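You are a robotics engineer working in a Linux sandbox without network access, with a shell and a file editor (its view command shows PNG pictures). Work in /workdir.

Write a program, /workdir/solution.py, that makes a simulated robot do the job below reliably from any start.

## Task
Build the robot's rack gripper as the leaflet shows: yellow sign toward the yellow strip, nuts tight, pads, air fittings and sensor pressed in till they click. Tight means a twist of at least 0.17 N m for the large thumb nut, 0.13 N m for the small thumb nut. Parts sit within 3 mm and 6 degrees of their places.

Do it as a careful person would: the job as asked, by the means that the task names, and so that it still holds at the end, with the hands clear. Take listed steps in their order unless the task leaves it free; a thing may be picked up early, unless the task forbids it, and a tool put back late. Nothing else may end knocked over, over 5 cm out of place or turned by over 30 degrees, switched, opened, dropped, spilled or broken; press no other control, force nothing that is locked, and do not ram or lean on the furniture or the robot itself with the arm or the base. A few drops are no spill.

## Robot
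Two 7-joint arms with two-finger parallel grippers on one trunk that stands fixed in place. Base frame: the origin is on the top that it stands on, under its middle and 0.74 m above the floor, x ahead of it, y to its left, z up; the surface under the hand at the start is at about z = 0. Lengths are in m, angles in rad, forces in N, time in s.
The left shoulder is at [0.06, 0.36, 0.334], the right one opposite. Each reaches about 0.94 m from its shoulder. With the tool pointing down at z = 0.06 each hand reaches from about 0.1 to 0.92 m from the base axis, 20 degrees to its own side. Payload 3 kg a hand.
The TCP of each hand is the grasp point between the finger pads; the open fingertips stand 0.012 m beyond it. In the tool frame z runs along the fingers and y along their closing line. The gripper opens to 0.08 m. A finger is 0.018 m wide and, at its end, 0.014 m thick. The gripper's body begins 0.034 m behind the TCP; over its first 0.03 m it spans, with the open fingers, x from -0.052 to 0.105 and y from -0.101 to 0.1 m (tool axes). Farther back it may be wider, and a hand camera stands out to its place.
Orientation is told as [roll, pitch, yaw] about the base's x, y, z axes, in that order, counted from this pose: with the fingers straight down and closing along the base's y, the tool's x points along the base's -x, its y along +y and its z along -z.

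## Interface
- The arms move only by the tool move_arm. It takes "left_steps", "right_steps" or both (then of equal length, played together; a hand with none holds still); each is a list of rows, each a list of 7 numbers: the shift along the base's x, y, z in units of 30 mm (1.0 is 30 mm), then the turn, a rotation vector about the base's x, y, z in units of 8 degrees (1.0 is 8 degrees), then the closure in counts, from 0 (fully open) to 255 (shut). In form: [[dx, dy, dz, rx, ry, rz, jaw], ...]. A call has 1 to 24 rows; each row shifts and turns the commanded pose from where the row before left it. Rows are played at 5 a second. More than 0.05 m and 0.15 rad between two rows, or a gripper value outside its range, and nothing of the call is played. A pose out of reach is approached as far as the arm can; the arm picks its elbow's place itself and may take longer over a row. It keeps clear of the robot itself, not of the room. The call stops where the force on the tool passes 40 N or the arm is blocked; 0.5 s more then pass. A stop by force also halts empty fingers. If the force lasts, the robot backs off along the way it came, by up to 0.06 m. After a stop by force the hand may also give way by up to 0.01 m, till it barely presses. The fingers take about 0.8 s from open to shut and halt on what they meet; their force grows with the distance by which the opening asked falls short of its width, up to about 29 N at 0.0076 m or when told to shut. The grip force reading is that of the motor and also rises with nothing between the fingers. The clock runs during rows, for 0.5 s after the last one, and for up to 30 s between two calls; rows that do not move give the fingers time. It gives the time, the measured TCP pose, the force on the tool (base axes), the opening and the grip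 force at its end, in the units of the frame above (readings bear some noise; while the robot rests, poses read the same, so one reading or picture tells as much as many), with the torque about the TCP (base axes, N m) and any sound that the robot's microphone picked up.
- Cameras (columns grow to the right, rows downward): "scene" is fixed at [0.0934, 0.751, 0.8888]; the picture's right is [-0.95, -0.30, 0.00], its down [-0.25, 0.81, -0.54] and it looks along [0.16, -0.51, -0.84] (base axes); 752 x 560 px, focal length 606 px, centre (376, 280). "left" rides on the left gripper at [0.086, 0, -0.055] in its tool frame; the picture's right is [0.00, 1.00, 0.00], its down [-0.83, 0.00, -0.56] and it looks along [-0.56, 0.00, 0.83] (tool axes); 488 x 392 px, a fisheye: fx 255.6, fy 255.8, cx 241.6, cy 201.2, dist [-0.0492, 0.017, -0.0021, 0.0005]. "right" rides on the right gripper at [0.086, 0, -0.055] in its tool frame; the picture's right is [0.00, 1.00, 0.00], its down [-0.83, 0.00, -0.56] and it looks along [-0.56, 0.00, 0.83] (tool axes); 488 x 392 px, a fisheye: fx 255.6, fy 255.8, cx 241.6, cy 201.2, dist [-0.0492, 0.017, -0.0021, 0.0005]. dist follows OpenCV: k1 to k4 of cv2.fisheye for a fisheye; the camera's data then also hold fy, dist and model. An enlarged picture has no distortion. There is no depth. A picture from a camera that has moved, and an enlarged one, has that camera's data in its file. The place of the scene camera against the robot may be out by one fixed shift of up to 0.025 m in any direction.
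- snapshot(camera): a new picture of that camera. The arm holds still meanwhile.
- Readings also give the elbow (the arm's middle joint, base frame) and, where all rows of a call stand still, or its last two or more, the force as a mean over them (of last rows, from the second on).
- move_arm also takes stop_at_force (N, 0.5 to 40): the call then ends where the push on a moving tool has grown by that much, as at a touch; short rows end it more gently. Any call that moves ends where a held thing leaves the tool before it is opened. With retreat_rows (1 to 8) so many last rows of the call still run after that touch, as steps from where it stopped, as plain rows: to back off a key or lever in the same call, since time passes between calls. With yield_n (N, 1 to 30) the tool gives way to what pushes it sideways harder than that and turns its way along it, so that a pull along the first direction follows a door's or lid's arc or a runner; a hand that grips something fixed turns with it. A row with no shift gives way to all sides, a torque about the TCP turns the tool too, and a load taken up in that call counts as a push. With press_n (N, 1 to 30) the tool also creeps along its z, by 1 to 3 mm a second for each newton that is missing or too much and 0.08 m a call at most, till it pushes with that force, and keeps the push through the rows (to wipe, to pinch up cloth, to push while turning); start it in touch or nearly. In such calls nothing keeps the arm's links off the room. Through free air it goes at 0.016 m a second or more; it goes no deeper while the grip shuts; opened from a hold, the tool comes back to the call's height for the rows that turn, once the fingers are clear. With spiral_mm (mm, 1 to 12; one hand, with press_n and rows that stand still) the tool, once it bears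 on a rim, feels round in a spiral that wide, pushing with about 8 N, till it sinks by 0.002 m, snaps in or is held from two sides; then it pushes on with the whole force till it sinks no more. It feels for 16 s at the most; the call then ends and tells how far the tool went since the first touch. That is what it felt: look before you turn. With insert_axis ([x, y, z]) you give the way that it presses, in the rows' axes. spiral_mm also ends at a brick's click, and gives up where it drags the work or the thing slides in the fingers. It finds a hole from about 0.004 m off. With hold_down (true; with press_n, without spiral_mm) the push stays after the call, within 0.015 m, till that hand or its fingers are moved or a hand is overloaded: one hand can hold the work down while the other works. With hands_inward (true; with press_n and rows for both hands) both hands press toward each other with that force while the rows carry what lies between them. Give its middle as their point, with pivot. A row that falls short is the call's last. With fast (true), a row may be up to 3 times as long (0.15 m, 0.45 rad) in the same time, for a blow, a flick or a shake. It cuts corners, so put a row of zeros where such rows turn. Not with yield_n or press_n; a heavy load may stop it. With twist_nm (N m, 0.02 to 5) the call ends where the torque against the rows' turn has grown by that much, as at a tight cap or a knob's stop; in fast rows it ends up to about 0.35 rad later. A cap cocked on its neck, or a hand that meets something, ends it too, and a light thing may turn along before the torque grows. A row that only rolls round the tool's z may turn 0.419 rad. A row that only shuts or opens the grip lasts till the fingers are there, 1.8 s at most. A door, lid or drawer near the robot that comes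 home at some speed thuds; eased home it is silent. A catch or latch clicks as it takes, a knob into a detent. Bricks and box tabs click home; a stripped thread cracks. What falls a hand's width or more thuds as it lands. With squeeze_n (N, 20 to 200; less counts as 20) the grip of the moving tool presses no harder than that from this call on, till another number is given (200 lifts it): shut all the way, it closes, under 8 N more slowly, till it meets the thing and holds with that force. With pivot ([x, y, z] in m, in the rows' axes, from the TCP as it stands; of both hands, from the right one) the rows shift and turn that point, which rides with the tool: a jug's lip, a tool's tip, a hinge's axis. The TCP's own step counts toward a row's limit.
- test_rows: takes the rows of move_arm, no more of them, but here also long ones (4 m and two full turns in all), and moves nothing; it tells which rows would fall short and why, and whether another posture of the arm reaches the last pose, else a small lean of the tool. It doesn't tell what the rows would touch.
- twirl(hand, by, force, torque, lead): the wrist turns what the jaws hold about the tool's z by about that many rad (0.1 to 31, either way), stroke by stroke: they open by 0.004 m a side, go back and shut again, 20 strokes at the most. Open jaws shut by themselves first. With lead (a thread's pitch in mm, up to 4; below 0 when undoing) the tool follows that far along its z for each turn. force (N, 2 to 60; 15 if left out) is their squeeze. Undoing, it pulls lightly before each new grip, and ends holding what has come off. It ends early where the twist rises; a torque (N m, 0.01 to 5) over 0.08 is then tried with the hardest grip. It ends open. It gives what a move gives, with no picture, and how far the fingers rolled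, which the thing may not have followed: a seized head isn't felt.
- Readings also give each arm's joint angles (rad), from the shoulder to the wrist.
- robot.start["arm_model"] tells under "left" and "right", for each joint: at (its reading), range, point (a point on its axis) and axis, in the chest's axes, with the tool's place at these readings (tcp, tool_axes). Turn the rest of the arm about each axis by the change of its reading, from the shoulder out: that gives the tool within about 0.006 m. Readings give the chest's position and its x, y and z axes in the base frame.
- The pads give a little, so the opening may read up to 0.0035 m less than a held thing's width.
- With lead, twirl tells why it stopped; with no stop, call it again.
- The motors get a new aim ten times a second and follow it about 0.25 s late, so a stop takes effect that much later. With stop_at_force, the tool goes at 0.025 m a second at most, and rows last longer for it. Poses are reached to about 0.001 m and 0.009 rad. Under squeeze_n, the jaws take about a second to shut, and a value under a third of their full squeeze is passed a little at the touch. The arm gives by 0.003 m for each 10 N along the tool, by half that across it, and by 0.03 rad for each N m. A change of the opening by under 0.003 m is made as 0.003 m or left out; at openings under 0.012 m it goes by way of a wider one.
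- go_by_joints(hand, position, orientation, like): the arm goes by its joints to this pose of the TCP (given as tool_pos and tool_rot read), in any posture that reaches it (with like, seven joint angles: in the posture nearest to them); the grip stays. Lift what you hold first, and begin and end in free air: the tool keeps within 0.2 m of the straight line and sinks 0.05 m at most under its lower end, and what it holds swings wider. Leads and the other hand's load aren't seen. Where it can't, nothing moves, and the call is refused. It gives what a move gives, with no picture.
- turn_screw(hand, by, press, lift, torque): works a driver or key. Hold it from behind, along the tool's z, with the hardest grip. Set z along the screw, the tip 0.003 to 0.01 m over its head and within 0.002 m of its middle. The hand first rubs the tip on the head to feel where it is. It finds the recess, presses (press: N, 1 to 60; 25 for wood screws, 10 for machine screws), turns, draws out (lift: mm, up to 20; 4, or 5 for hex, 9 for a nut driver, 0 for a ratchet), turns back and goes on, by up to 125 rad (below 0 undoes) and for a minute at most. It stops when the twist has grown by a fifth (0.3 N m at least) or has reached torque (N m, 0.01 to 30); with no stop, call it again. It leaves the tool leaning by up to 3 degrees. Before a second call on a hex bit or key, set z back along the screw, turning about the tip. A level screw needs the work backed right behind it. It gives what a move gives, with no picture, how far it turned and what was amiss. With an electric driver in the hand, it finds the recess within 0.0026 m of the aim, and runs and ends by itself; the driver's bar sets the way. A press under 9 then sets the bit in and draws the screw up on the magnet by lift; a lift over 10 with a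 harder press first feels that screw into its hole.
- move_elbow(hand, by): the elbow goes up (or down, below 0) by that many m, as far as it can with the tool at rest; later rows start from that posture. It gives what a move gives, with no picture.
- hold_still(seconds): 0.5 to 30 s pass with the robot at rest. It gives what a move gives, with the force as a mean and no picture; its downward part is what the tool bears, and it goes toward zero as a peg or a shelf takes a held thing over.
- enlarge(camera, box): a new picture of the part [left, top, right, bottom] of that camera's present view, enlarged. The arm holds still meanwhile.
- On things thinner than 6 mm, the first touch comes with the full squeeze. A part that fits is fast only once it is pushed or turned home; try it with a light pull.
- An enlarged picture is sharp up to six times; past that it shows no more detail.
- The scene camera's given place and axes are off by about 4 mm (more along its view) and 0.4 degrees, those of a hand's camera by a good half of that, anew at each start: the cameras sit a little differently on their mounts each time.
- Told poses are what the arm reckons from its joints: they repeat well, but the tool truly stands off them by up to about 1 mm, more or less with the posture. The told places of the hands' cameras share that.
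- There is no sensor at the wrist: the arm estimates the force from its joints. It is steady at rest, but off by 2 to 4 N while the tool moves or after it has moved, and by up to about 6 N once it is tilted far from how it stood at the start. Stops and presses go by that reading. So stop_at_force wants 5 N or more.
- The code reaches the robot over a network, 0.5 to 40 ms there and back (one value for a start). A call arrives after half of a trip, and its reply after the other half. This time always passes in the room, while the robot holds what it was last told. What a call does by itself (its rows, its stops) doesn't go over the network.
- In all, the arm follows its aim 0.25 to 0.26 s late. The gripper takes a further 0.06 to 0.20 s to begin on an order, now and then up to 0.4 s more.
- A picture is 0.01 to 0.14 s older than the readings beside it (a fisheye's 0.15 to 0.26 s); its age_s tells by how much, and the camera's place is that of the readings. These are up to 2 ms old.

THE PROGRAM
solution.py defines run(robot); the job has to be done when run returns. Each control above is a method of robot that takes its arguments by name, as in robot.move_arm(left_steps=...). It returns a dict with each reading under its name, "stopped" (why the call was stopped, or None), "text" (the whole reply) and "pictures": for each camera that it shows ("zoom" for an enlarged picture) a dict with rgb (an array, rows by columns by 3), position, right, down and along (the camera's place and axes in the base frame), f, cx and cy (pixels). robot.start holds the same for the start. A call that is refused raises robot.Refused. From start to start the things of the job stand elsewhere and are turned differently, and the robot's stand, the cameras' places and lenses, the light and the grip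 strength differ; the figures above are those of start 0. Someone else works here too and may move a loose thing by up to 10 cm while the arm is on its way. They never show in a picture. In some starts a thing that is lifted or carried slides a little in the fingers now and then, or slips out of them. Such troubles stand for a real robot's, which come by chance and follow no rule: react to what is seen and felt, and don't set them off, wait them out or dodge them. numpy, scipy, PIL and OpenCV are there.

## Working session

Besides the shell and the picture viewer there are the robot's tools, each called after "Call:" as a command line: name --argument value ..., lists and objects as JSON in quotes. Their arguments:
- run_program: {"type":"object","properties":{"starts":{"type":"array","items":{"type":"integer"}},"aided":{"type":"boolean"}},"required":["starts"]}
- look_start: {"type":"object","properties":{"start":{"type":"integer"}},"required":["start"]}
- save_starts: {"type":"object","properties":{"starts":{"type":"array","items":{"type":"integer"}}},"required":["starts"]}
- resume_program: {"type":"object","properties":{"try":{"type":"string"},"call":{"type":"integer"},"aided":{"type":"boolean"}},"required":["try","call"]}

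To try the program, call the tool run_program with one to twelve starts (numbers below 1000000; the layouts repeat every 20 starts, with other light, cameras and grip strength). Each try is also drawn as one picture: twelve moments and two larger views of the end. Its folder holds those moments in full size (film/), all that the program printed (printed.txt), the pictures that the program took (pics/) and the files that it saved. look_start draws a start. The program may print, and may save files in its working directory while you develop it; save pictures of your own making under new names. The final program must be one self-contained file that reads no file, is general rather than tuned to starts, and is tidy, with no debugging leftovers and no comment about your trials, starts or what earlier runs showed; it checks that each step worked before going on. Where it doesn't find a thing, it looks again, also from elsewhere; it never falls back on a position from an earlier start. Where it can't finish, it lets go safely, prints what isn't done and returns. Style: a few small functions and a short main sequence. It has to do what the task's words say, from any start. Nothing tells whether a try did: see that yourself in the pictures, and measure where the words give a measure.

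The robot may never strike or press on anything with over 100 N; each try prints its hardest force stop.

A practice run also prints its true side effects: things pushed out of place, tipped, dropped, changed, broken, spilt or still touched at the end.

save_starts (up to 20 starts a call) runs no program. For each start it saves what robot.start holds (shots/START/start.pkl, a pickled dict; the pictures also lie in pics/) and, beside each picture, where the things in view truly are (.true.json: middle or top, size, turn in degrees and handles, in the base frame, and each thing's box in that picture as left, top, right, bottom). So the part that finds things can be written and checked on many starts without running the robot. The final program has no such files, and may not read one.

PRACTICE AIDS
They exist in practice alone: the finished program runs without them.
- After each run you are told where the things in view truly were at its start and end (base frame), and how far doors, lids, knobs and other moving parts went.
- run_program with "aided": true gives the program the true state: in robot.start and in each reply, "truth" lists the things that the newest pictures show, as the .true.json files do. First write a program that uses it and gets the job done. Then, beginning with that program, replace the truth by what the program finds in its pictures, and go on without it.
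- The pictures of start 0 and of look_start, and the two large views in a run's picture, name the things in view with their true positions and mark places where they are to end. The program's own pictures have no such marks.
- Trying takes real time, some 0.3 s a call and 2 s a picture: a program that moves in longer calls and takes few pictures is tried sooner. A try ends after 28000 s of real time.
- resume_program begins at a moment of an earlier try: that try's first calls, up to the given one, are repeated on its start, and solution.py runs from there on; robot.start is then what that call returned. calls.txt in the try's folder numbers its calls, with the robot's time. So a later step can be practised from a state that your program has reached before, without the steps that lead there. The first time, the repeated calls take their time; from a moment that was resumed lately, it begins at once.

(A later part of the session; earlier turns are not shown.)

```bash
cd /workdir; cat dev/trace.py dev/runlib.py dev/ed.py dev/tv.sh dev/build.sh dev/fake.py dev/data.py dev/p1.py dev/mt.py; ls runs
```

```text
import sys, pickle, json
np.set_printoptions(precision=1, suppress=True, linewidth=220)
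TRACE = open("trace.txt", "w", buffering=1)
def tr(*a): print(*a, file=TRACE)
def fmt(T):
    y, t = yaw_and_tilt(T); return f"{T[:3,3]*1000} y{y/DEG:.0f} t{(t[:2]/DEG).round().astype(int)}"
def show(at): return f"{at[:3,3]*1000} rpy {Rotation.from_matrix(at[:3,:3]).as_euler('xyz',degrees=True)}"
def _stack():
    f, names = sys._getframe(2), []
    while f and f.f_code.co_name != "run":
        if f.f_code.co_name not in ("play", "call", "<genexpr>", "<listcomp>", "<lambda>", "_call", "_test"): names.append(f.f_code.co_name)
        f = f.f_back
    return ">".join(names[:4][::-1])
NCALL = [0]
def _wrap():
    call = Arm.call
    def _call(self, control, **kw):
        NCALL[0] += 1
        try: r = call(self, control, **kw)
        except Trouble as e: tr(NCALL[0], _stack(), control, "REFUSED", e, kw); raise
        opt = {k: v for k, v in kw.items() if not k.endswith("_steps") and k not in ("hand", "camera", "box")}
        n = len(kw.get(self.hand + "_steps", []))
        extra = [l for l in r["text"].split("\n") if not l.startswith(("left_", "right_", "time_s", "chest", "left joints", "right joints", "stops so", "truth", "stopped"))]
        if control == "test_rows":
            if "every row is" not in r["text"]: tr(NCALL[0], _stack(), "TEST", n, r["text"][:230].replace("\n", " "))
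            return r
        if control == "enlarge": tr(NCALL[0], _stack(), "PIC"); return r
        tr(NCALL[0], f"{r['time_s']:.0f}s", _stack(), self.hand[0], n or control, opt or "", fmt(self.tool), "F", np.array(self.read("force")), "Tz", self.read("wrist_torque")[2],
           f"gap {self.gap*1000:.1f}", f"q{self.joints}" if "travel" in _stack() else "", " ".join(extra)[:200], ("STOP " + r["stopped"].split(": ", 1)[-1][:70]) if r["stopped"] else "")
        return r
    Arm.call = _call
_wrap()

def _wrap2():
    import time
    g = globals(); pics = [0]; truth = {}
    def true_of(thing, at=None):
        m = carry(thing.at if at is None else at, thing.shape.middle)
        if thing.kind.name == "work": m = carry(thing.at, PLATE.middle)
        c = [t for t in LAST.get("truth", []) if t["name"] == thing.kind.name.replace("work", "tool plate")]
        if not c: return ""
        t = min(c, key=lambda t: norm(m - t["centre"])); return f"true{(np.array(t['centre']) - m) * 1000} tilt{t.get('tilt')}"
    picture = Arm.picture
    def _picture(self, *a):
        v = picture(self, *a); pics[0] += 1; v.number = pics[0]; LAST["truth"] = self.readings.get("truth", []); return v
    Arm.picture = _picture
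    measure_ = g["measure"]; drawn = {}
    def _measure(bench, view, thing, reach, doubt, start=None):
        at, share = measure_(bench, view, thing, reach, doubt, start)
        LAST.setdefault("shares", []).append(round(share, 2)); LAST["view"] = view
        return at, share
    g["measure"] = _measure
    def sketch(bench, view, things):
        im = drawn.setdefault(view.number, np.clip(view.image[:, :, ::-1] * 1.25, 0, 255).astype(np.uint8).copy())
        for t in things:
            for p in view.project(visible_edges(t.shape, t.at, view.behind([o for o in bench.things if o is not t and not (o.fitted and t is bench.work)]))[0])[0]:
                cv2.circle(im, tuple(np.round(p * 16).astype(int)), 10, (255, 0, 255), -1, cv2.LINE_AA, 4)
        cv2.imwrite(f"v{view.number:03d}.jpg", im)
        for k in list(drawn)[:-3]: del drawn[k]
    def checker(name, which):
        f = g[name]
        def w(*a, **k):
            thing = which(*a); LAST["shares"] = []
            before = thing.at if name != "check_hold" else a[2].tool @ a[1].hold
            try: return f(*a, **k)
            finally:
                if LAST["shares"]:
                    v = LAST["view"]
                    tr(f"   {name} v{v.number} {thing.kind.name} d", (thing.middle - carry(before, thing.shape.middle)) * 1000, turn_between(before, thing.at) / DEG, "z", round(thing.at[2, 3] * 1000, 1), *LAST["shares"], true_of(thing))
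                    sketch(a[0], v, [thing])
        g[name] = w
    checker("check_place", lambda b, a, t, *r: t); checker("check_hold", lambda b, a, v: a.held); checker("check_work", lambda b, v, r: b.work)
    def logged(name, say):
        f = g[name]
        def w(*a, **k):
            t0 = time.process_time(); r = f(*a, **k); tr(f"== {name} cpu {time.process_time() - t0:.1f}", say(r, *a)); return r
        g[name] = w
    logged("plan_move", lambda m, b, t, *a: f"{t.kind.name} " + (f"{m.arm.hand} cost {m.cost:.2f} w{m.width*1000:.0f}/{m.opening*1000:.0f} pick {fmt(t.at @ m.grip)} place {fmt(m.goal @ m.grip)}" if m else "NONE"))
    logged("recognise", lambda r, *a: " | ".join(f"{t.kind.name} {t.middle*1000} tilt{np.arccos(t.at[2,2])/DEG:.0f} {true_of(t)}" for t in r))
    logged("stroke_arc", lambda r, *a: f"{r[0].hand} {fmt(r[1][0])} .. {fmt(r[1][-1])}")
    logged("survey", lambda r, b, *a: f"lacks {[k.name for k in b.lacks()]}")
    for name in ("mount", "recover"):
        def outer(name=name, f=g[name]):
            def w(bench, *a):
                tr(f"#### {name}", a[0].name if name == "mount" else repr(a[0]))
                if name == "mount":
                    STATES.append(dict(call=NCALL[0], things=[(t.kind.name, t.at, t.fitted) for t in bench.things if t.kind.name in KINDS], mounts=[x.mount for x in bench.arms], busy=bench.busy and bench.busy.hand))
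                    pickle.dump(STATES, open("states.pkl", "wb"))
                return f(bench, *a)
            g[name] = w
        outer()
LAST, STATES = {}, []
_wrap2()
_n=__name__; __name__='x'; exec(open('/workdir/dev/p1.py').read()); __name__=_n
import re
class Run:
    def __init__(s,name):
        s.d='/workdir/runs/'+name; s.S=pickle.load(open(s.d+'/states.pkl','rb')); s.files=sorted(glob.glob(s.d+'/pics/*zoom.png'),key=lambda f:int(os.path.basename(f).split('_')[0]))
        s.pics=[]; gap={'l':.08,'r':.08}; hand='r'
        for l in open(s.d+'/trace.txt'):
            m=re.match(r'\d+ \d+s \S+ ([lr]) .* gap ([-\d.]+)',l)
            if m: hand=m[1]; gap[hand]=float(m[2])/1000
            if l.rstrip().endswith('PIC'): s.pics.append((hand,gap[hand],int(l.split()[0])))
    def state(s,call): return ([x for x in s.S if x['call']<=call] or s.S[:1])[-1]
    def view(s,k):
        f=s.files[k-1]; p=json.load(open(f[:-4]+'.json')); p['rgb']=cv2.imread(f)[:,:,::-1].copy(); h,g,c=s.pics[k-1]
        return View(p,s.state(c)['mounts'][h=='r'],g)
    def bench(s,i,n):
        b=Bench(Fake(n)); st=s.S[i]
        for name,at,f in st['things']:
            t=Thing(KINDS[name],at); t.fitted=f; b.things.append(t)
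            if name=='tool plate': b.things.remove(b.plate); b.plate=t
        b.add_to_work(b.plate)
        for a,m in zip(b.arms,st['mounts']): a.mount=m
        b.busy=b.arms[st['busy']=='right']; return b
def sub(p,a,b,n=1):
    p='/workdir/'+p; s=open(p).read(); assert a in s,(p,a); open(p,'w').write(s.replace(a,b,n))
def redef(p,name,text):
    """replace a top-level def/class (or method, when indented text) by name"""
    import re
    p='/workdir/'+p; s=open(p).read(); ind=re.match(r' *',text.lstrip('\n')).group() if text.strip() else ''
    m=re.search(rf'^{ind}(def|class) {name}\b.*?(?=^\n*(?:{"|".join(" "*k for k in range(0,len(ind)+1,4))})\S|\Z)',s,re.S|re.M); assert m,(p,name)
    open(p,'w').write(s[:m.start()]+(text.strip('\n')+'\n' if text.strip() else '')+(s[m.end():] if text.strip() else s[m.end():].lstrip('\n')))
#!/bin/sh
# tv.sh run from-regex to-regex [width]
sed -n "/$2/,/$3/p" /workdir/runs/$1/trace.txt | grep -v -E "PIC$|TEST" | sed -E "s/ +/ /g; s/\[ /[/g; s/ \]/]/g; s/w>//; s/'//g; s/stop_at_force/saf/; s/the force on the tool changed by as much.*/touch/; s/^([0-9]+ [0-9]+s) [a-z_>]*>([a-z_]+>[a-z_]+) /\1 \2 /" | cut -c1-${4:-170}
#!/bin/sh
# build.sh [extra files...] : src/*.py (or $SRC) + extras -> solution.py
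cd /workdir
cat ${SRC:-src/*.py} "$@" > solution.py && python3 -m py_compile solution.py && wc -l solution.py
exec(open('/workdir/dev/load.py').read())
class Fake:
    class Refused(Exception): pass
    def __init__(s,n): s.start=pickle.load(open(f'/workdir/shots/{n%20}/start.pkl','rb'))
def truths(n):
    T=[]
    for f in glob.glob(f'/workdir/shots/{n}/pics/*.true.json'):
        for t in json.load(open(f))['things']:
            if not any(o['name']==t['name'] and norm(np.array(o['centre'])-t['centre'])<0.004 for o in T): T.append(t)
    return T
def fmt(T):
    y, t = yaw_and_tilt(T); return f"{(T[:3,3]*1000).round()} y{y/DEG:.0f} t{(t[:2]/DEG).round().astype(int)}"
exec(open('/workdir/dev/fake.py').read())
import os
RUNS={10:'019_start10',**{s%100:f'020_start{s}' for s in (*range(100,110),111,112)}}
for d in sorted(glob.glob('/workdir/runs/021_start*')): RUNS[int(d.split('start')[1])%20]=os.path.basename(d)
def dataset(n):
    d='/workdir/runs/'+RUNS[n]; J=json.load(open(d+'/log.json')); out=[]
    for l,f in zip(J['log'],sorted(glob.glob(d+'/pics/*zoom.png'))):
        p=json.load(open(f[:-4]+'.json')); p['rgb']=cv2.imread(f)[:,:,::-1].copy(); l=dict(l,pic=p,file=f); out.append(l)
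    return out,J['truth']
def calibrated(n):
    """views with calibrated mounts, cached"""
    L,T=dataset(n); f=f'/workdir/dev/cal{n}.pkl'
    if not os.path.exists(f):
        b=Bench(Fake(n)); t=[t for t in T if t['name']=='tool plate'][0]; P=flat(*t['centre'][:2],0,t['yaw']*DEG)@flat(0,.003); M={}
        for a in b.arms:
            M['plate'+a.hand]=a.calibrate([View(l['pic'],CAMERA,l['gap']) for l in L if l['tag']=='cal' and l['hand']==a.hand],P); M[a.hand]=a.mount
        pickle.dump(M,open(f,'wb'))
    M=pickle.load(open(f,'rb'))
    for l in L: l['view']=View(l['pic'],M[l['hand']],l['gap'])
    return L,T,M
exec(open('/workdir/dev/data.py').read())
def draw(v,items,f=None):
    im=np.clip(v.image[:,:,::-1]*1.2,0,255).astype(np.uint8).copy()
    for shape,at in items:
        for p in v.project(visible_edges(shape,at,v)[0])[0]: cv2.circle(im,tuple(np.round(p*16).astype(int)),8,(255,0,255),-1,cv2.LINE_AA,4)
    if f: cv2.imwrite(f,im)
    return im
if __name__=='__main__':
  for n in map(int,sys.argv[1:]):
    L,T=dataset(n); V=[View(l['pic'],CAMERA,l['gap']) for l in L[:4]]
    for name,z,vs in (('tool plate',0,[1]),('finger parts board',0,[0,1]),('gripper body board',0,[3]),('adapter plate',.018,[3]),('gripper body',.011,[3]),('gripper leaflet',0,[2])):
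        k=KINDS[name]; t0=time.time(); res=[]
        for i in vs:
            v=V[i]; P=grid(np.arange(0.1,0.75,k.step),np.arange(-0.45,0.7,k.step),[z]); P=P[v.frames(P)]
            for s,at in guesses(k,[v],P,4):
                at=fit(k.shape,at,[v],1.2*k.step,(.02,.02,.001,.002,.002,.2)); e=evidence(k.shape,at,v); res.append((2*e[1]-e[0],e[1]/max(e[0],1e-9),s,at))
        res.sort(key=lambda r:-r[0]); t=[t for t in T if t['name']==name][0]; at=res[0][3]
        other=[r for r in res if apart(k,r[3],at)>0.02]
        print(n,f"{name:20s} {time.time()-t0:.1f}s d",((carry(at,k.shape.middle)-t['centre'])*1000).round(),round(wrap(heading(at[:,0])-t['yaw']*DEG)/DEG),np.array(res[0][:3]),np.array(other[0][:3]) if other else '')
def crop(v,shape,at,size=300,span=None):
    c=carry(at,shape.middle); px=v.project(c)[0]; half=(span or shape.radius*1.25)/v.pixel_size(c); k=size/2/half
    A=np.array([[k,0,size/2-k*px[0]],[0,k,size/2-k*px[1]]]); im=cv2.warpAffine(np.clip(v.image[:,:,::-1]*1.4,0,255).astype(np.uint8),A,(size,size),flags=cv2.INTER_CUBIC)
    P,Tn,_=visible_edges(shape,at,v)
    if len(P):
        reach=max(1.5,0.6*MM/v.pixel_size(c)); _,o,s=v.find_edges(P,Tn,reach); s=s*np.exp(-.7*(o/reach)**2)
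        for p,q in zip(v.project(P)[0]*k+A[:,2],s): cv2.circle(im,tuple(np.round(p*16).astype(int)),16,(255,int(255*q),int(255*(1-q))) ,-1,cv2.LINE_AA,4)
    return im
def sheet(ims,cols=6,f='pics/m.png'):
    ims=ims+[ims[0]*0]*(-len(ims)%cols); cv2.imwrite(f,np.vstack([np.hstack(ims[i:i+cols]) for i in range(0,len(ims),cols)]))
import sys,cv2,numpy as np
# mt.py out cols scale files...
out,cols,sc=sys.argv[1],int(sys.argv[2]),float(sys.argv[3])
ims=[cv2.imread(f) for f in sys.argv[4:]]
ims=[cv2.resize(i,None,fx=sc,fy=sc,interpolation=cv2.INTER_AREA if sc<1 else cv2.INTER_CUBIC) for i in ims]
h=max(i.shape[0] for i in ims); w=max(i.shape[1] for i in ims)
rows=(len(ims)+cols-1)//cols
M=np.zeros((h*rows,w*cols,3),np.uint8)
for k,i in enumerate(ims):
    M[k//cols*h:k//cols*h+i.shape[0],k%cols*w:k%cols*w+i.shape[1]]=i
    cv2.putText(M,sys.argv[4+k].split('/')[-1][:-4],(k%cols*w+3,k//cols*h+14),0,0.45,(255,0,255),1)
cv2.imwrite(out,M)
002_start1
003_start12
004_start12
005_start12
006_start4
007_start0
008_start0
009_start0
010_start0
011_start0
012_start0
013_start0
014_start10
014_start2
014_start3
014_start8
016_start10
017_start10
018_start0
018_start1
019_start10
020_start100
020_start101
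020_start102
020_start103
020_start104
020_start105
020_start106
020_start107
020_start108
020_start109
020_start111
020_start112
021_start113
021_start114
021_start115
021_start116
021_start117
021_start118
021_start119
022_start0
023_start0
023_start1
023_start2
023_start3
```

View /workdir/start0/pics/000_scene.png

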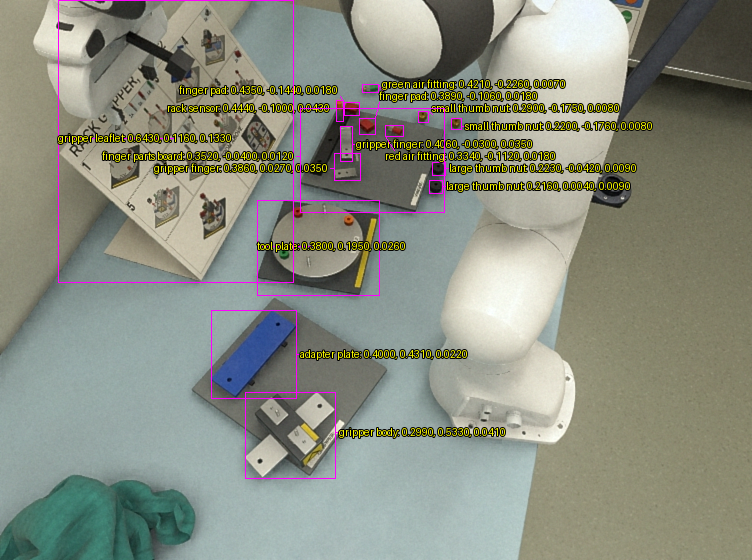

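```bash
cd /workdir; cat runs/023_start0/printed.txt | tail -30; ls runs/023_start0 | grep -v '^v'; dev/tv.sh 023_start0 '== stroke_arc' '#### mount' 150 | head -120
```

```text
While fitting the small thumb nut: the small thumb nut slipped out of the hand.
The rack gripper is built.
calls.txt
film
film.png
pics
printed.txt
solution.py
states.pkl
trace.txt
== stroke_arc cpu 0.4 right [376.7 251.9 57.3] y138 t[0 0] .. [376.7 251.9 57.3] y53 t[0 0]
353 656s grip>stay r 1 [251. -679.6 418.3] y-45 t[0 0] F [-0.9 -1.7 0.7] Tz 0.05 gap 29.9 
355 661s travel>move r 24 [544.2 34. 226.4] y102 t[0 0] F [0.2 -0.4 1.7] Tz -0.07 gap 29.9 q[0.7 0.3 0. 1.9 -0. 0.9 -1.1] 
356 664s travel>move r 13 [376.9 252.4 85.6] y137 t[0 0] F [-1.9 -1.2 1.8] Tz 0.12 gap 29.9 q[1. 0.8 0.2 1.6 -0.2 0.8 -1.2] 
 check_place v84 large thumb nut d [0.1 0.1 -0.4] [-0.4 -0.3 -0.] z 44.4 0.93 true[-0.8 0.9 -0.4] tilt0
358 667s tighten>move r 11 {saf: 12} [377.1 251.1 57.3] y138 t[0 0] F [-1.8 -0.1 1.4] Tz 0.08 gap 29.9 
359 669s tighten>stroke r 4 [377.1 251.1 57.3] y138 t[0 0] F [-1.8 -0.2 1.4] Tz 0.09 gap 29.9 
360 670s grip>stay r 1 [377.3 251.4 57.4] y138 t[0 0] F [-0.9 1.2 1.5] Tz 0.04 gap 22.4 
361 671s tighten>stroke r 5 {twist_nm: 0.3} [375. 251.4 57.1] y52 t[0 0] F [-4. 0.9 1.8] Tz 0.2 gap 22.4 
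362 674s tighten>stroke r 8 [376.5 251. 57.2] y138 t[0 0] F [-0.9 -0.8 1.5] Tz -0.02 gap 29.5 
363 674s grip>stay r 1 [376.7 251.6 57.2] y138 t[0 0] F [0.7 2. 1.1] Tz -0.1 gap 21.8 
364 676s tighten>stroke r 5 {twist_nm: 0.3} [375.1 251.6 56.8] y53 t[0 0] F [-5.9 -1.1 1.6] Tz 0.04 gap 21.8 
365 679s tighten>stroke r 8 [376.8 251.3 57.2] y138 t[0 0] F [-0.7 -0.5 0.] Tz 0.17 gap 29.7 
366 680s grip>stay r 1 [376.8 251.4 57.2] y138 t[0 0] F [0.1 0.3 0.1] Tz 0.2 gap 22.0 
367 682s tighten>stroke r 5 {twist_nm: 0.3} [374.9 251.5 56.8] y53 t[0 0] F [-5.4 0.9 0.3] Tz 0.12 gap 22.0 
368 684s tighten>stroke r 8 [376.9 251.2 57.9] y138 t[0 0] F [-0.9 -1.4 0.5] Tz -0.02 gap 29.9 
369 685s grip>stay r 1 [377. 251.4 57.9] y138 t[0 0] F [-0.1 -0.5 0.5] Tz 0.0 gap 22.4 
370 687s tighten>stroke r 5 {twist_nm: 0.3} [374.9 251.4 57.4] y53 t[0 0] F [-5.6 -0.8 1.4] Tz -0.03 gap 22.4 
371 690s tighten>stroke r 8 [376.7 251.5 57.7] y138 t[0 0] F [-0.6 -0.7 0.6] Tz 0.15 gap 29.5 
372 690s grip>stay r 1 [376.8 251.7 57.6] y138 t[0 0] F [0. 0.2 0.7] Tz 0.18 gap 22.9 
373 692s tighten>stroke r 5 {twist_nm: 0.3} [374.8 251.5 57.2] y53 t[0 0] F [-6.3 -0.2 1.5] Tz 0.0 gap 22.9 
374 695s tighten>stroke r 8 [377.1 251.6 57.6] y138 t[0 0] F [-1.2 -0.2 2.9] Tz 0.1 gap 29.7 
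375 696s grip>stay r 1 [377.1 251.7 57.6] y138 t[0 0] F [-1.2 0. 2.9] Tz 0.13 gap 23.1 
376 697s tighten>stroke r 5 {twist_nm: 0.3} [374.8 251.2 57.2] y52 t[0 0] F [-5.4 -4. 2.5] Tz 0.08 gap 23.1 
 check_place v85 large thumb nut d [-0.5 0.4 -2.] [0. 0. -0.] z 42.4 0.94 true[-0.4 -0.4 0.6] tilt0
378 700s tighten>stroke r 8 [377.2 251. 57.4] y138 t[0 0] F [0.4 -0.2 0.7] Tz 0.03 gap 29.0 
379 701s grip>stay r 1 [377.2 251.2 57.4] y138 t[0 0] F [0.9 0.7 0.8] Tz 0.04 gap 23.3 
380 703s tighten>stroke r 5 {twist_nm: 0.3} [374.7 250.9 57.3] y53 t[0 0] F [-5. -4.2 1.3] Tz 0.21 gap 23.3 
381 705s tighten>stroke r 8 [377.4 251.5 57.4] y138 t[0 0] F [-0.7 -0.5 1.1] Tz -0.02 gap 29.3 
382 706s grip>stay r 1 [377.2 251.4 57.4] y138 t[0 0] F [-0.7 -1. 1.4] Tz 0.03 gap 23.3 
383 708s tighten>stroke r 5 {twist_nm: 0.3} [374.7 251.1 57.] y53 t[0 0] F [-6.6 -0.5 1.9] Tz 0.07 gap 23.3 
384 711s tighten>stroke r 8 [376.9 250.9 57.5] y138 t[0 0] F [-1.4 -1.1 1.1] Tz 0.03 gap 29.3 
385 712s grip>stay r 1 [377.1 251.2 57.6] y138 t[0 0] F [-0.3 0.7 1.2] Tz 0.08 gap 23.1 
386 713s tighten>stroke r 5 {twist_nm: 0.3} [374.5 251.1 57.4] y53 t[0 0] F [-7. -3.4 3.5] Tz -0.1 gap 23.1 
387 716s tighten>stroke r 8 [376.3 251.1 57.5] y138 t[0 0] F [-0.1 0.1 0.3] Tz 0.07 gap 29.3 
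388 717s grip>stay r 1 [376.8 251.5 57.7] y138 t[0 0] F [1.2 2.1 0.3] Tz 0.08 gap 23.1 
389 718s tighten>stroke r 5 {twist_nm: 0.3} [374.7 251.4 57.4] y52 t[0 0] F [-6.2 -0.9 0.6] Tz 0.2 gap 23.1 
390 721s tighten>stroke r 8 [376.4 251.8 57.5] y138 t[0 0] F [-0.7 -0.7 2.6] Tz -0.13 gap 29.9 
391 722s grip>stay r 1 [376.9 251.8 57.5] y138 t[0 0] F [-0.1 0.2 2.8] Tz -0.1 gap 22.7 
392 724s tighten>stroke r 5 {twist_nm: 0.3} [374.8 251.5 57.2] y53 t[0 0] F [-5.7 -1.3 1.3] Tz 0.16 gap 22.7 
393 727s tighten>stroke r 8 [377.1 250.8 57.8] y138 t[0 0] F [0.5 -0.6 2.] Tz -0.05 gap 29.7 
394 728s grip>stay r 1 [377.1 251.1 57.7] y138 t[0 0] F [0.7 -0.2 2.4] Tz -0.07 gap 22.0 
395 730s tighten>stroke r 5 {twist_nm: 0.3} [374.3 250.9 57.3] y53 t[0 0] F [-4.4 -2.1 2.8] Tz 0.05 gap 21.8 
 check_place v86 large thumb nut d [-0.1 0.1 -1.5] [0. 0. -0.] z 40.9 0.94 true[-0.3 -0.5 0.1] tilt0
397 732s tighten>stroke r 8 [376.8 250.6 57.7] y138 t[0 0] F [-1.8 -1.5 0.4] Tz 0.12 gap 29.7 
398 733s grip>stay r 1 [376.6 251.5 57.9] y138 t[0 0] F [-1.9 0.3 0.1] Tz 0.09 gap 22.0 
399 735s tighten>stroke r 5 {twist_nm: 0.3} [374.7 251.4 57.7] y53 t[0 0] F [-6.6 -0.9 1.4] Tz 0.08 gap 21.8 
400 738s tighten>stroke r 8 [377. 251.1 57.8] y138 t[0 0] F [-0.7 0.6 -0.3] Tz -0.01 gap 29.7 
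401 739s grip>stay r 1 [377.2 251.3 57.8] y138 t[0 0] F [0.1 1.6 -0.5] Tz 0.05 gap 22.4 
402 740s tighten>stroke r 5 {twist_nm: 0.3} [374.5 251. 57.2] y52 t[0 0] F [-6.2 -4.2 1.1] Tz -0.01 gap 22.2 
403 743s tighten>stroke r 8 [376.6 251.3 57.7] y138 t[0 0] F [-0.8 -0.8 0.9] Tz -0.1 gap 29.3 
404 744s grip>stay r 1 [376.6 251.4 57.7] y138 t[0 0] F [-0.5 -0.6 0.9] Tz -0.09 gap 22.9 
405 746s tighten>stroke r 5 {twist_nm: 0.3} [374.8 251.4 57.6] y53 t[0 0] F [-6.3 -0.6 2.2] Tz 0.14 gap 22.7 
406 749s tighten>stroke r 8 [377.2 250.8 58.1] y138 t[0 0] F [-0.9 -0.5 0.6] Tz 0.05 gap 29.7 
407 750s grip>stay r 1 [377.3 251.1 58.2] y138 t[0 0] F [-0.6 0. 0.7] Tz 0.07 gap 23.1 
408 751s tighten>stroke r 5 {twist_nm: 0.3} [374.2 250.8 57.6] y52 t[0 0] F [-8.6 -7.4 4.6] Tz 0.12 gap 23.1 
409 754s tighten>stroke r 8 [377.3 251.7 57.9] y138 t[0 0] F [0.1 -0.2 1.3] Tz 0.0 gap 29.0 
410 755s grip>stay r 1 [377.1 251.5 57.9] y138 t[0 0] F [0.2 0. 1.3] Tz -0.02 gap 23.3 
411 756s tighten>stroke r 5 {twist_nm: 0.3} [374.6 251.1 57.6] y53 t[0 0] F [-5.1 -3.5 1.7] Tz -0.04 gap 23.3 
412 759s tighten>stroke r 8 [376.6 251.1 57.9] y138 t[0 0] F [-0.8 -1. 0.6] Tz 0.07 gap 29.3 
413 760s grip>stay r 1 [376.9 251.3 58.] y138 t[0 0] F [0.4 0.3 0.8] Tz 0.06 gap 23.1 
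414 762s tighten>stroke r 5 {twist_nm: 0.3} [374.3 251. 57.7] y52 t[0 0] F [-5.3 -4.2 1.3] Tz 0.04 gap 23.1 
 check_place v87 large thumb nut d [-0.2 0.2 -1.8] [0. 0. 0.] z 39.1 0.93 true[-0. -0.7 0.9] tilt0
416 765s tighten>stroke r 8 [377.3 251.3 57.9] y138 t[0 0] F [-0.8 -1.1 1.2] Tz -0.07 gap 29.3 
417 766s grip>stay r 1 [377.2 251.3 57.9] y138 t[0 0] F [-0.6 -0.3 1.2] Tz -0.07 gap 23.1 
418 768s tighten>stroke r 5 {twist_nm: 0.3} [374.5 250.8 57.5] y53 t[0 0] F [-6.1 -2.8 3.2] Tz 0.03 gap 23.1 
419 771s tighten>stroke r 8 [376.8 251.1 58.] y138 t[0 0] F [-0.5 -1.1 2.4] Tz 0.21 gap 29.3 
420 772s grip>stay r 1 [376.7 251.3 57.9] y138 t[0 0] F [-0.2 -0.6 2.7] Tz 0.26 gap 22.9 
421 773s tighten>stroke r 5 {twist_nm: 0.3} [374.4 251.2 57.6] y52 t[0 0] F [-5.1 -1.3 2.4] Tz 0.18 gap 22.9 
422 776s tighten>stroke r 8 [376.3 250.9 57.8] y138 t[0 0] F [-0.5 0. 1.6] Tz 0.15 gap 29.9 
423 777s grip>stay r 1 [377.3 251. 58.1] y138 t[0 0] F [0.2 0.5 1.7] Tz 0.09 gap 22.7 
424 778s tighten>stroke r 5 {twist_nm: 0.3} [374.2 250.6 57.5] y53 t[0 0] F [-7.2 -5.5 3.6] Tz 0.03 gap 22.4 
425 781s tighten>stroke r 8 [377. 251. 58.] y138 t[0 0] F [-1.3 -1.6 1.5] Tz 0.06 gap 29.5 
426 782s grip>stay r 1 [377. 251.2 57.9] y138 t[0 0] F [-1.1 -1.9 2.1] Tz 0.04 gap 22.0 
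427 784s tighten>stroke r 5 {twist_nm: 0.3} [374.1 250.8 57.4] y53 t[0 0] F [-8.1 -6.2 5.4] Tz 0.15 gap 21.8 
428 787s tighten>stroke r 8 [376.8 250.8 57.7] y138 t[0 0] F [-1. -0.6 -0.2] Tz 0.05 gap 29.7 
429 788s grip>stay r 1 [377. 251. 57.7] y138 t[0 0] F [0.2 1.6 -0.2] Tz 0.05 gap 21.8 
430 789s tighten>stroke r 5 {twist_nm: 0.3} [374. 250.9 57.4] y53 t[0 0] F [-8.9 -6.6 6.] Tz 0.11 gap 21.8 
431 792s tighten>stroke r 8 [377.3 251.4 57.7] y138 t[0 0] F [-2.1 -0.8 1.4] Tz -0.11 gap 29.7 
432 793s grip>stay r 1 [376.9 251.3 57.7] y138 t[0 0] F [-1.9 -1. 1.8] Tz -0.1 gap 22.2 
433 794s tighten>stroke r 5 {twist_nm: 0.3} [374.3 251.3 57.4] y53 t[0 0] F [-5.8 -2.9 3.8] Tz 0.1 gap 22.0 
 check_place v88 large thumb nut d [0. -0. -1.2] [0. 0. 0.] z 37.9 0.94 true[-0. -0.6 0.1] tilt0
435 797s tighten>stroke r 8 [376.7 251.3 58.] y138 t[0 0] F [-1.6 -1.1 0.7] Tz 0.07 gap 29.0 
436 798s grip>stay r 1 [376.7 251.4 58.] y138 t[0 0] F [-1.7 -1.1 0.6] Tz 0.1 gap 22.7 
437 800s tighten>stroke r 5 {twist_nm: 0.3} [374.7 251.3 57.9] y52 t[0 0] F [-5.1 -1.1 1.9] Tz -0.08 gap 22.7 
438 803s tighten>stroke r 8 [376.8 251.6 57.3] y138 t[0 0] F [-1.6 -0.3 2.1] Tz 0.04 gap 29.7 
439 804s grip>stay r 1 [376.7 251.5 58.4] y138 t[0 0] F [-1.7 0.6 2.7] Tz 0.03 gap 22.9 
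440 805s tighten>stroke r 5 {twist_nm: 0.3} [375.7 251.2 57.9] y94 t[0 0] F [1.3 -0.3 2.1] Tz 0.05 gap 23.1 STOP the torque grew by the amount asked; 
441 806s tighten>stay r 3 [375.7 251.2 57.9] y94 t[0 0] F [1.3 1.1 1.4] Tz 0.11 gap 23.1 
442 807s mount>tighten r 4 [375.6 251.2 57.9] y92 t[0 0] F [-1.4 -2.8 3.6] Tz 0.14 gap 23.1 
443 809s mount>tighten r 4 [375.6 251.1 57.9] y91 t[0 0] F [-0.5 -1.8 2.] Tz -0.01 gap 23.1 
444 810s mount>tighten r 4 [375.6 251.1 57.8] y89 t[0 0] F [-0.8 -2. 2.1] Tz 0.08 gap 23.1 
445 811s mount>tighten r 4 [375.5 251.1 57.8] y87 t[0 0] F [-1.5 -3.3 3.1] Tz 0.12 gap 23.1 
446 813s mount>tighten r 4 [375.5 251.2 57.8] y86 t[0 0] F [0. -0.2 1.1] Tz 0.18 gap 23.1 
447 814s mount>tighten r 4 [375.5 251.2 57.8] y84 t[0 0] F [0.1 0.4 0.6] Tz 0.16 gap 23.1 
448 815s grip>stay r 1 [375.5 251.3 57.8] y84 t[0 0] F [-0.2 -0.8 0.6] Tz 0.06 gap 29.0 
449 816s tighten>stay r 3 [375.5 251.2 57.8] y84 t[0 0] F [-0.3 -0.9 0.6] Tz 0.06 gap 29.0 
450 818s tighten>move r 5 [375.9 250.9 78.2] y84 t[0 0] F [-0.6 -1.2 -0.8] Tz 0.12 gap 29.0 
 check_place v89 large thumb nut d [-0.2 -0.1 -0.7] [0.5 0.5 -0.] z 37.2 0.83 true[0.2 -0.5 0.8] tilt0
#### mount large thumb nut
== stroke_arc cpu 0.2 right [389.7 136.7 60.3] y141 t[0 0] .. [389.7 136.7 60.3] y106 t[0 0]
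484 860s grip>stay r 1 [390.8 133.8 94.] y111 t[0 6] F [-0.6 -1. 1.1] Tz -0.1 gap 29.9 
486 862s travel>move r 7 [389.5 136.7 84.8] y142 t[0 0] F [-0.3 -0.5 1.] Tz 0.1 gap 29.9 q[0.6 0.6 0.3 2. -0.3 0.6 -1.3] 
 check_place v96 large thumb nut d [0.2 0.2 -0.7] [-0.5 -0. 0.] z 43.6 0.91 true[0. 0.1 0.4] tilt0
488 864s tighten>move r 10 {saf: 12} [390.5 137.2 60.6] y142 t[0 0] F [-0.5 -1. 1.4] Tz 0.11 gap 29.9 
489 866s tighten>stroke r 4 [390.4 137.3 60.6] y141 t[0 0] F [-0.2 -1.1 1.2] Tz 0.14 gap 29.9 
490 867s grip>stay r 1 [390. 136.7 60.5] y141 t[0 0] F [-1.3 -3.1 1.2] Tz 0.13 gap 23.1 
491 868s tighten>stroke r 2 {twist_nm: 0.3} [389.6 136.4 60.5] y106 t[0 0] F [-4.3 -3.9 2.6] Tz 0.06 gap 23.1 
492 870s tighten>stroke r 5 [390.6 136.9 60.6] y142 t[0 0] F [-1.3 -1.2 1.7] Tz 0.12 gap 29.0 
493 871s grip>stay r 1 [390. 136.9 60.5] y142 t[0 0] F [-2.2 -0.7 2.5] Tz 0.07 gap 22.2 
494 872s tighten>stroke r 2 {twist_nm: 0.3} [389.8 136.7 60.4] y107 t[0 0] F [-2.9 -2.9 2.7] Tz -0.01 gap 22.2 
495 873s tighten>stroke r 5 [389.8 136.5 60.5] y142 t[0 0] F [-1. -1.1 -0.1] Tz 0.03 gap 29.3 
496 874s grip>stay r 1 [389.8 137. 60.5] y142 t[0 0] F [-1.2 0.2 -0.5] Tz 0.06 gap 22.2 
497 875s tighten>stroke r 2 {twist_nm: 0.3} [389.5 136.7 60.3] y106 t[0 0] F [-3.7 -0.6 3.4] Tz 0.26 gap 22.0 
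498 877s tighten>stroke r 5 [390.1 136.9 60.4] y142 t[0 0] F [-0.3 -1.6 0.3] Tz -0.09 gap 29.0 
499 878s grip>stay r 1 [390. 136.8 60.4] y142 t[0 0] F [-1. -2.3 0.4] Tz -0.08 gap 23.1 
500 879s tighten>stroke r 2 {twist_nm: 0.3} [389.6 136.5 60.3] y106 t[0 0] F [-3.9 -2.3 2.1] Tz -0.03 gap 23.1 
501 881s tighten>stroke r 5 [390.9 136.7 60.8] y142 t[0 0] F [-1.6 -0.8 1.2] Tz -0.07 gap 29.0 
502 882s grip>stay r 1 [389.9 136.6 60.5] y142 t[0 0] F [-1.4 -0.5 0.8] Tz -0.05 gap 23.3 
503 882s tighten>stroke r 2 {twist_nm: 0.3} [389.5 136.3 60.4] y107 t[0 0] F [-4.1 -3.6 2.8] Tz 0.01 gap 23.3 
```

```bash
cd /workdir; grep -h "== plan_move" runs/023_start{0,1,2,3}/trace.txt | sed -E 's/ +/ /g; s/\[ /[/g' | cut -c1-190
```

```text
== plan_move cpu 0.4 red air fitting left cost 2.57 w13/29 pick [325.3 -109.7 28.4] y169 t[3 45] place [440.7 146.6 52.7] y126 t[0 -45]
== plan_move cpu 0.3 green air fitting left cost 4.09 w13/29 pick [412.2 -230.4 19. ] y-148 t[8 41] place [434.5 252.6 53.1] y-143 t[0 -50]
== plan_move cpu 2.3 rack sensor left cost 0.11 w13/29 pick [444.3 -100.7 65.2] y-100 t[0 10] place [342.4 143.5 74.9] y-38 t[0 10]
== plan_move cpu 0.4 adapter plate left cost 0.85 w50/66 pick [400.3 430.9 32.1] y73 t[0 5] place [383.7 193.7 38.2] y-83 t[0 5]
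== plan_move cpu 1.9 gripper body left cost 1.14 w44/60 pick [317.4 522.8 41.8] y-27 t[0 20] place [403.5 197.6 62.9] y7 t[0 20]
== plan_move cpu 2.8 large thumb nut left cost 0.43 w24/40 pick [214.2 4.6 19.2] y159 t[1 -15] place [375.2 253.8 56.6] y127 t[0 -15]
== plan_move cpu 1.7 large thumb nut left cost 0.83 w24/34 pick [224.4 -42.3 18.2] y176 t[0 -10] place [377.2 251.1 55.7] y127 t[0 -10]
== plan_move cpu 2.4 large thumb nut right cost 0.33 w24/40 pick [220.1 -42. 20.1] y-4 t[0 5] place [391.1 133.6 57.6] y111 t[0 5]
== plan_move cpu 0.2 gripper finger right cost 0.02 w6/22 pick [367.6 18.6 48.1] y116 t[0 1] place [329.4 187.3 108.8] y97 t[0 0]
== plan_move cpu 0.1 gripper finger right cost 0.01 w6/22 pick [413.7 -48.9 48.1] y-159 t[0 0] place [329.4 187.3 108.8] y97 t[0 0]
== plan_move cpu 0.1 gripper finger right cost 0.04 w6/22 pick [367.8 18.3 48.1] y-64 t[0 4] place [437.8 199.9 108.8] y97 t[0 5]
== plan_move cpu 4.2 small thumb nut left cost 0.46 w19/35 pick [220.2 -175.6 15.4] y116 t[0 15] place [364.2 191.1 94.7] y-23 t[0 15]
== plan_move cpu 2.8 small thumb nut left cost 0.15 w19/35 pick [290.4 -174.4 15.2] y112 t[0 15] place [364.2 191.1 94.7] y-23 t[0 15]
== plan_move cpu 0.2 small thumb nut left cost 0.16 w19/35 pick [220.2 -175.6 15.4] y116 t[0 15] place [364.2 191.1 94.7] y-23 t[0 15]
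== plan_move cpu 2.1 small thumb nut left cost 0.15 w19/35 pick [290.3 -174.6 15.2] y114 t[0 15] place [364.2 191.1 94.7] y-23 t[0 15]
== plan_move cpu 0.6 small thumb nut left cost 0.35 w19/35 pick [220.9 -176.3 15.5] y26 t[0 5] place [403.6 195.8 94.8] y-23 t[0 5]
== plan_move cpu 0.4 finger pad left cost 3.80 w27/43 pick [385.4 -113.1 28. ] y60 t[0 -36] place [339.2 187.7 120.2] y7 t[0 55]
== plan_move cpu 0.2 finger pad left cost 5.82 w27/43 pick [435.3 -142.2 27.6] y89 t[0 30] place [320.1 185.4 114.1] y7 t[0 -60]
== plan_move cpu 0.1 finger pad NONE
== plan_move cpu 0.0 finger pad NONE
== plan_move cpu 1.1 finger pad right cost 0.47 w27/43 pick [435.3 -143. 25.2] y89 t[0 0] place [500.5 -259.1 13.3] y60 t[0 0]
== plan_move cpu 0.1 finger pad NONE
== plan_move cpu 0.3 finger pad NONE
== plan_move cpu 0.0 finger pad right cost 0.15 w20/36 pick [500. -260. 13.3] y150 t[0 0] place [500. -260. 13.3] y60 t[0 0]
== plan_move cpu 0.1 finger pad right cost 2.93 w27/43 pick [504.6 -262.6 16.1] y-30 t[0 45] place [449.6 200.5 117.5] y-173 t[0 -45]
== plan_move cpu 0.1 red air fitting NONE
== plan_move cpu 0.8 red air fitting right cost 1.37 w35/45 pick [420.7 -221.6 14.7] y74 t[-1 3] place [496. -326.9 13.9] y60 t[0 0]
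== plan_move cpu 0.4 red air fitting right cost 2.55 w13/29 pick [494.6 -316.9 16.3] y-30 t[0 -30] place [423.8 109.4 49.3] y-56 t[0 60]
== plan_move cpu 0.2 red air fitting left cost 3.69 w13/29 pick [498.2 -317.3 17. ] y-29 t[-2 -32] place [424.9 107.7 45.8] y-56 t[0 60]
== plan_move cpu 0.1 red air fitting NONE
== plan_move cpu 1.2 red air fitting right cost 0.49 w35/51 pick [425.6 39.6 14. ] y87 t[1 0] place [500. -320. 13.9] y-60 t[0 0]
== plan_move cpu 0.1 red air fitting NONE
== plan_move cpu 0.1 red air fitting right cost 0.12 w35/51 pick [500. -320. 13.9] y-60 t[0 0] place [500. -320. 13.9] y-60 t[0 0]
== plan_move cpu 0.0 red air fitting NONE
== plan_move cpu 0.0 red air fitting right cost 0.12 w35/51 pick [500. -320. 13.9] y-60 t[0 0] place [500. -320. 13.9] y-60 t[0 0]
== plan_move cpu 0.0 red air fitting NONE
== plan_move cpu 0.1 red air fitting right cost 0.12 w35/51 pick [500. -320. 13.9] y-60 t[0 0] place [500. -320. 13.9] y-60 t[0 0]
== plan_move cpu 0.0 red air fitting NONE
== plan_move cpu 0.0 red air fitting right cost 0.12 w35/51 pick [500. -320. 13.9] y-60 t[0 0] place [500. -320. 13.9] y-60 t[0 0]
== plan_move cpu 0.0 red air fitting NONE
== plan_move cpu 0.0 red air fitting right cost 0.12 w35/51 pick [500. -320. 13.9] y-60 t[0 0] place [500. -320. 13.9] y-60 t[0 0]
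== plan_move cpu 0.0 red air fitting NONE
== plan_move cpu 0.0 red air fitting right cost 0.12 w35/51 pick [500. -320. 13.9] y-60 t[0 0] place [500. -320. 13.9] y-60 t[0 0]
== plan_move cpu 0.0 red air fitting NONE
== plan_move cpu 0.0 red air fitting right cost 0.12 w35/51 pick [500. -320. 13.9] y-60 t[0 0] place [500. -320. 13.9] y-60 t[0 0]
== plan_move cpu 0.0 red air fitting NONE
== plan_move cpu 0.0 red air fitting right cost 0.12 w35/51 pick [500. -320. 13.9] y-60 t[0 0] place [500. -320. 13.9] y-60 t[0 0]
== plan_move cpu 0.0 red air fitting NONE
== plan_move cpu 0.0 red air fitting right cost 0.12 w35/51 pick [500. -320. 13.9] y-60 t[0 0] place [500. -320. 13.9] y-60 t[0 0]
== plan_move cpu 0.0 red air fitting NONE
== plan_move cpu 0.1 red air fitting right cost 0.12 w35/51 pick [500. -320. 13.9] y-60 t[0 0] place [500. -320. 13.9] y-60 t[0 0]
== plan_move cpu 0.0 red air fitting NONE
== plan_move cpu 0.0 red air fitting right cost 0.12 w35/51 pick [500. -320. 13.9] y-60 t[0 0] place [500. -320. 13.9] y-60 t[0 0]
== plan_move cpu 0.0 red air fitting NONE
== plan_move cpu 0.0 red air fitting right cost 0.12 w35/51 pick [500. -320. 13.9] y-60 t[0 0] place [500. -320. 13.9] y-60 t[0 0]
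== plan_move cpu 0.0 red air fitting NONE
== plan_move cpu 0.0 red air fitting right cost 0.12 w35/51 pick [500. -320. 13.9] y-60 t[0 0] place [500. -320. 13.9] y-60 t[0 0]
== plan_move cpu 0.0 red air fitting NONE
== plan_move cpu 0.0 red air fitting right cost 0.12 w35/51 pick [500. -320. 13.9] y-60 t[0 0] place [500. -320. 13.9] y-60 t[0 0]
== plan_move cpu 0.0 red air fitting NONE
== plan_move cpu 0.0 red air fitting right cost 0.12 w35/51 pick [500. -320. 13.9] y-60 t[0 0] place [500. -320. 13.9] y-60 t[0 0]
== plan_move cpu 0.0 red air fitting NONE
== plan_move cpu 0.0 red air fitting right cost 0.12 w35/51 pick [500. -320. 13.9] y-60 t[0 0] place [500. -320. 13.9] y-60 t[0 0]
== plan_move cpu 0.0 red air fitting NONE
== plan_move cpu 0.0 red air fitting right cost 0.12 w35/51 pick [500. -320. 13.9] y-60 t[0 0] place [500. -320. 13.9] y-60 t[0 0]
== plan_move cpu 0.0 red air fitting NONE
== plan_move cpu 0.0 red air fitting right cost 0.12 w35/51 pick [500. -320. 13.9] y-60 t[0 0] place [500. -320. 13.9] y-60 t[0 0]
== plan_move cpu 0.0 red air fitting NONE
== plan_move cpu 0.0 red air fitting right cost 0.12 w35/51 pick [500. -320. 13.9] y-60 t[0 0] place [500. -320. 13.9] y-60 t[0 0]
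== plan_move cpu 0.2 red air fitting NONE
== plan_move cpu 2.0 red air fitting left cost 0.46 w35/51 pick [372.9 -206.8 14.5] y-90 t[-2 -1] place [359.7 -239.5 13.9] y-60 t[0 -5]
== plan_move cpu 0.3 red air fitting left cost 2.00 w13/29 pick [367.5 -235.7 15.7] y30 t[0 45] place [370.4 150. 51.7] y157 t[0 -45]
== plan_move cpu 0.4 green air fitting right cost 4.08 w13/23 pick [360. 20. 29.6] y97 t[-9 50] place [358.2 235.9 49.9] y127 t[0 -40]
== plan_move cpu 0.3 rack sensor right cost 0.01 w13/29 pick [444.3 -100.3 65.2] y-139 t[0 0] place [269.3 142.1 75. ] y-158 t[0 0]
== plan_move cpu 0.7 adapter plate NONE
== plan_move cpu 0.4 adapter plate left cost 0.63 w50/66 pick [435.1 472.6 31.9] y103 t[0 0] place [460. 240. 13.9] y180 t[0 0]
== plan_move cpu 0.3 adapter plate right cost 1.22 w50/66 pick [459.1 240. 13.9] y180 t[0 5] place [310.6 194.6 38.2] y97 t[0 5]
== plan_move cpu 0.2 adapter plate right cost 0.97 w50/66 pick [459.8 239.4 17.6] y180 t[1 2] place [310.1 194.2 38.2] y97 t[0 5]
== plan_move cpu 7.9 gripper body NONE
== plan_move cpu 3.6 gripper body left cost 1.97 w44/60 pick [304.2 522.2 39.4] y111 t[0 40] place [449.2 301.3 28.2] y-120 t[0 40]
== plan_move cpu 2.5 gripper body left cost 1.11 w44/60 pick [460. 320. 31.] y-120 t[0 0] place [310.4 193.2 63.3] y-173 t[0 0]
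== plan_move cpu 1.9 gripper body right cost 1.25 w44/60 pick [460.6 317.3 37.3] y-120 t[-4 4] place [310.4 193.2 63.3] y-173 t[0 0]
== plan_move cpu 0.5 large thumb nut right cost 0.02 w24/40 pick [185.2 46.1 16.1] y113 t[0 -5] place [303.8 251.2 53.8] y112 t[0 -5]
== plan_move cpu 0.3 large thumb nut right cost 0.02 w24/40 pick [320.2 -51.7 27.3] y163 t[0 0] place [303.6 251.4 53.8] y127 t[0 0]
== plan_move cpu 4.0 large thumb nut right cost 0.15 w24/40 pick [320.2 -51.7 30.8] y163 t[0 0] place [317.4 135.8 57.3] y127 t[0 0]
== plan_move cpu 0.2 gripper finger right cost 0.00 w6/22 pick [400.7 -57.9 48.2] y-171 t[0 0] place [255.5 187.3 108.8] y97 t[0 0]
== plan_move cpu 0.2 gripper finger NONE
== plan_move cpu 0.1 gripper finger NONE
== plan_move cpu 0.0 gripper finger NONE
== plan_move cpu 0.5 gripper finger right cost 0.03 w8/24 pick [513.2 58.6 14.1] y29 t[0 -5] place [580.4 -77.3 13.5] y30 t[0 -5]
== plan_move cpu 0.2 gripper finger right cost 1.78 w6/22 pick [568. -119.1 16.7] y-60 t[0 45] place [365.3 193.2 106.4] y97 t[0 -45]
== plan_move cpu 2.1 small thumb nut left cost 3.10 w19/35 pick [258.2 -191.1 18. ] y133 t[-4 30] place [293.7 182.8 96.3] y112 t[0 -60]
== plan_move cpu 6.9 small thumb nut right cost 0.49 w19/35 pick [196.5 -65.6 15. ] y72 t[0 15] place [291. 191.5 94.7] y52 t[0 15]
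== plan_move cpu 2.7 small thumb nut right cost 5.20 w19/35 pick [257. -190. 20.1] y132 t[-4 50] place [328.6 184.8 97.9] y82 t[0 -40]
== plan_move cpu 0.2 finger pad NONE
== plan_move cpu 0.1 finger pad right cost 9.98 w27/37 pick [442.5 -164.5 24.5] y-50 t[17 51] place [244.7 184.3 110.6] y7 t[0 -60]
== plan_move cpu 0.1 finger pad NONE
== plan_move cpu 0.0 finger pad NONE
== plan_move cpu 0.0 finger pad NONE
== plan_move cpu 0.4 finger pad right cost 0.57 w20/30 pick [402.7 -100.6 25.2] y-148 t[0 0] place [503.4 -298. 13.3] y30 t[0 0]
== plan_move cpu 0.3 finger pad right cost 4.65 w27/43 pick [499.1 -298.4 15.6] y-60 t[0 -30] place [246.7 184.5 114.1] y-173 t[0 60]
== plan_move cpu 0.0 finger pad right cost 15.58 w27/37 pick [442.8 -165.5 24.5] y-51 t[17 51] place [243.4 184.1 111.4] y7 t[0 -60]
== plan_move cpu 0.1 finger pad NONE
== plan_move cpu 0.0 finger pad NONE
== plan_move cpu 0.7 finger pad right cost 1.56 w27/43 pick [442. -162.9 22.2] y122 t[-15 -2] place [422.4 -360. 15.6] y-0 t[0 20]
== plan_move cpu 0.1 finger pad left cost 3.11 w27/43 pick [418.2 -360. 15.6] y180 t[0 30] place [373.6 200.6 114.1] y-172 t[0 -60]
== plan_move cpu 0.1 red air fitting NONE
== plan_move cpu 2.6 red air fitting right cost 1.47 w13/23 pick [361. -62.8 27.1] y115 t[-7 -1] place [498.5 -340. 15.4] y-0 t[0 0]
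== plan_move cpu 0.4 red air fitting left cost 2.83 w13/29 pick [491.3 -340. 15.7] y180 t[0 45] place [378. 114.2 51.7] y-135 t[0 -45]
== plan_move cpu 0.1 red air fitting left cost 2.53 w13/29 pick [491.3 -340. 15.7] y180 t[0 45] place [378. 114.2 51.7] y-135 t[0 -45]
== plan_move cpu 0.1 red air fitting left cost 2.53 w13/29 pick [491.3 -340. 15.7] y180 t[0 45] place [378. 114.2 51.7] y-135 t[0 -45]
== plan_move cpu 0.1 red air fitting left cost 2.53 w13/29 pick [491.3 -340. 15.7] y180 t[0 45] place [378. 114.2 51.7] y-135 t[0 -45]
== plan_move cpu 0.1 red air fitting left cost 2.53 w13/29 pick [491.3 -340. 15.7] y180 t[0 45] place [378. 114.2 51.7] y-135 t[0 -45]
== plan_move cpu 0.1 red air fitting left cost 2.53 w13/29 pick [491.3 -340. 15.7] y180 t[0 45] place [378. 114.2 51.7] y-135 t[0 -45]
```

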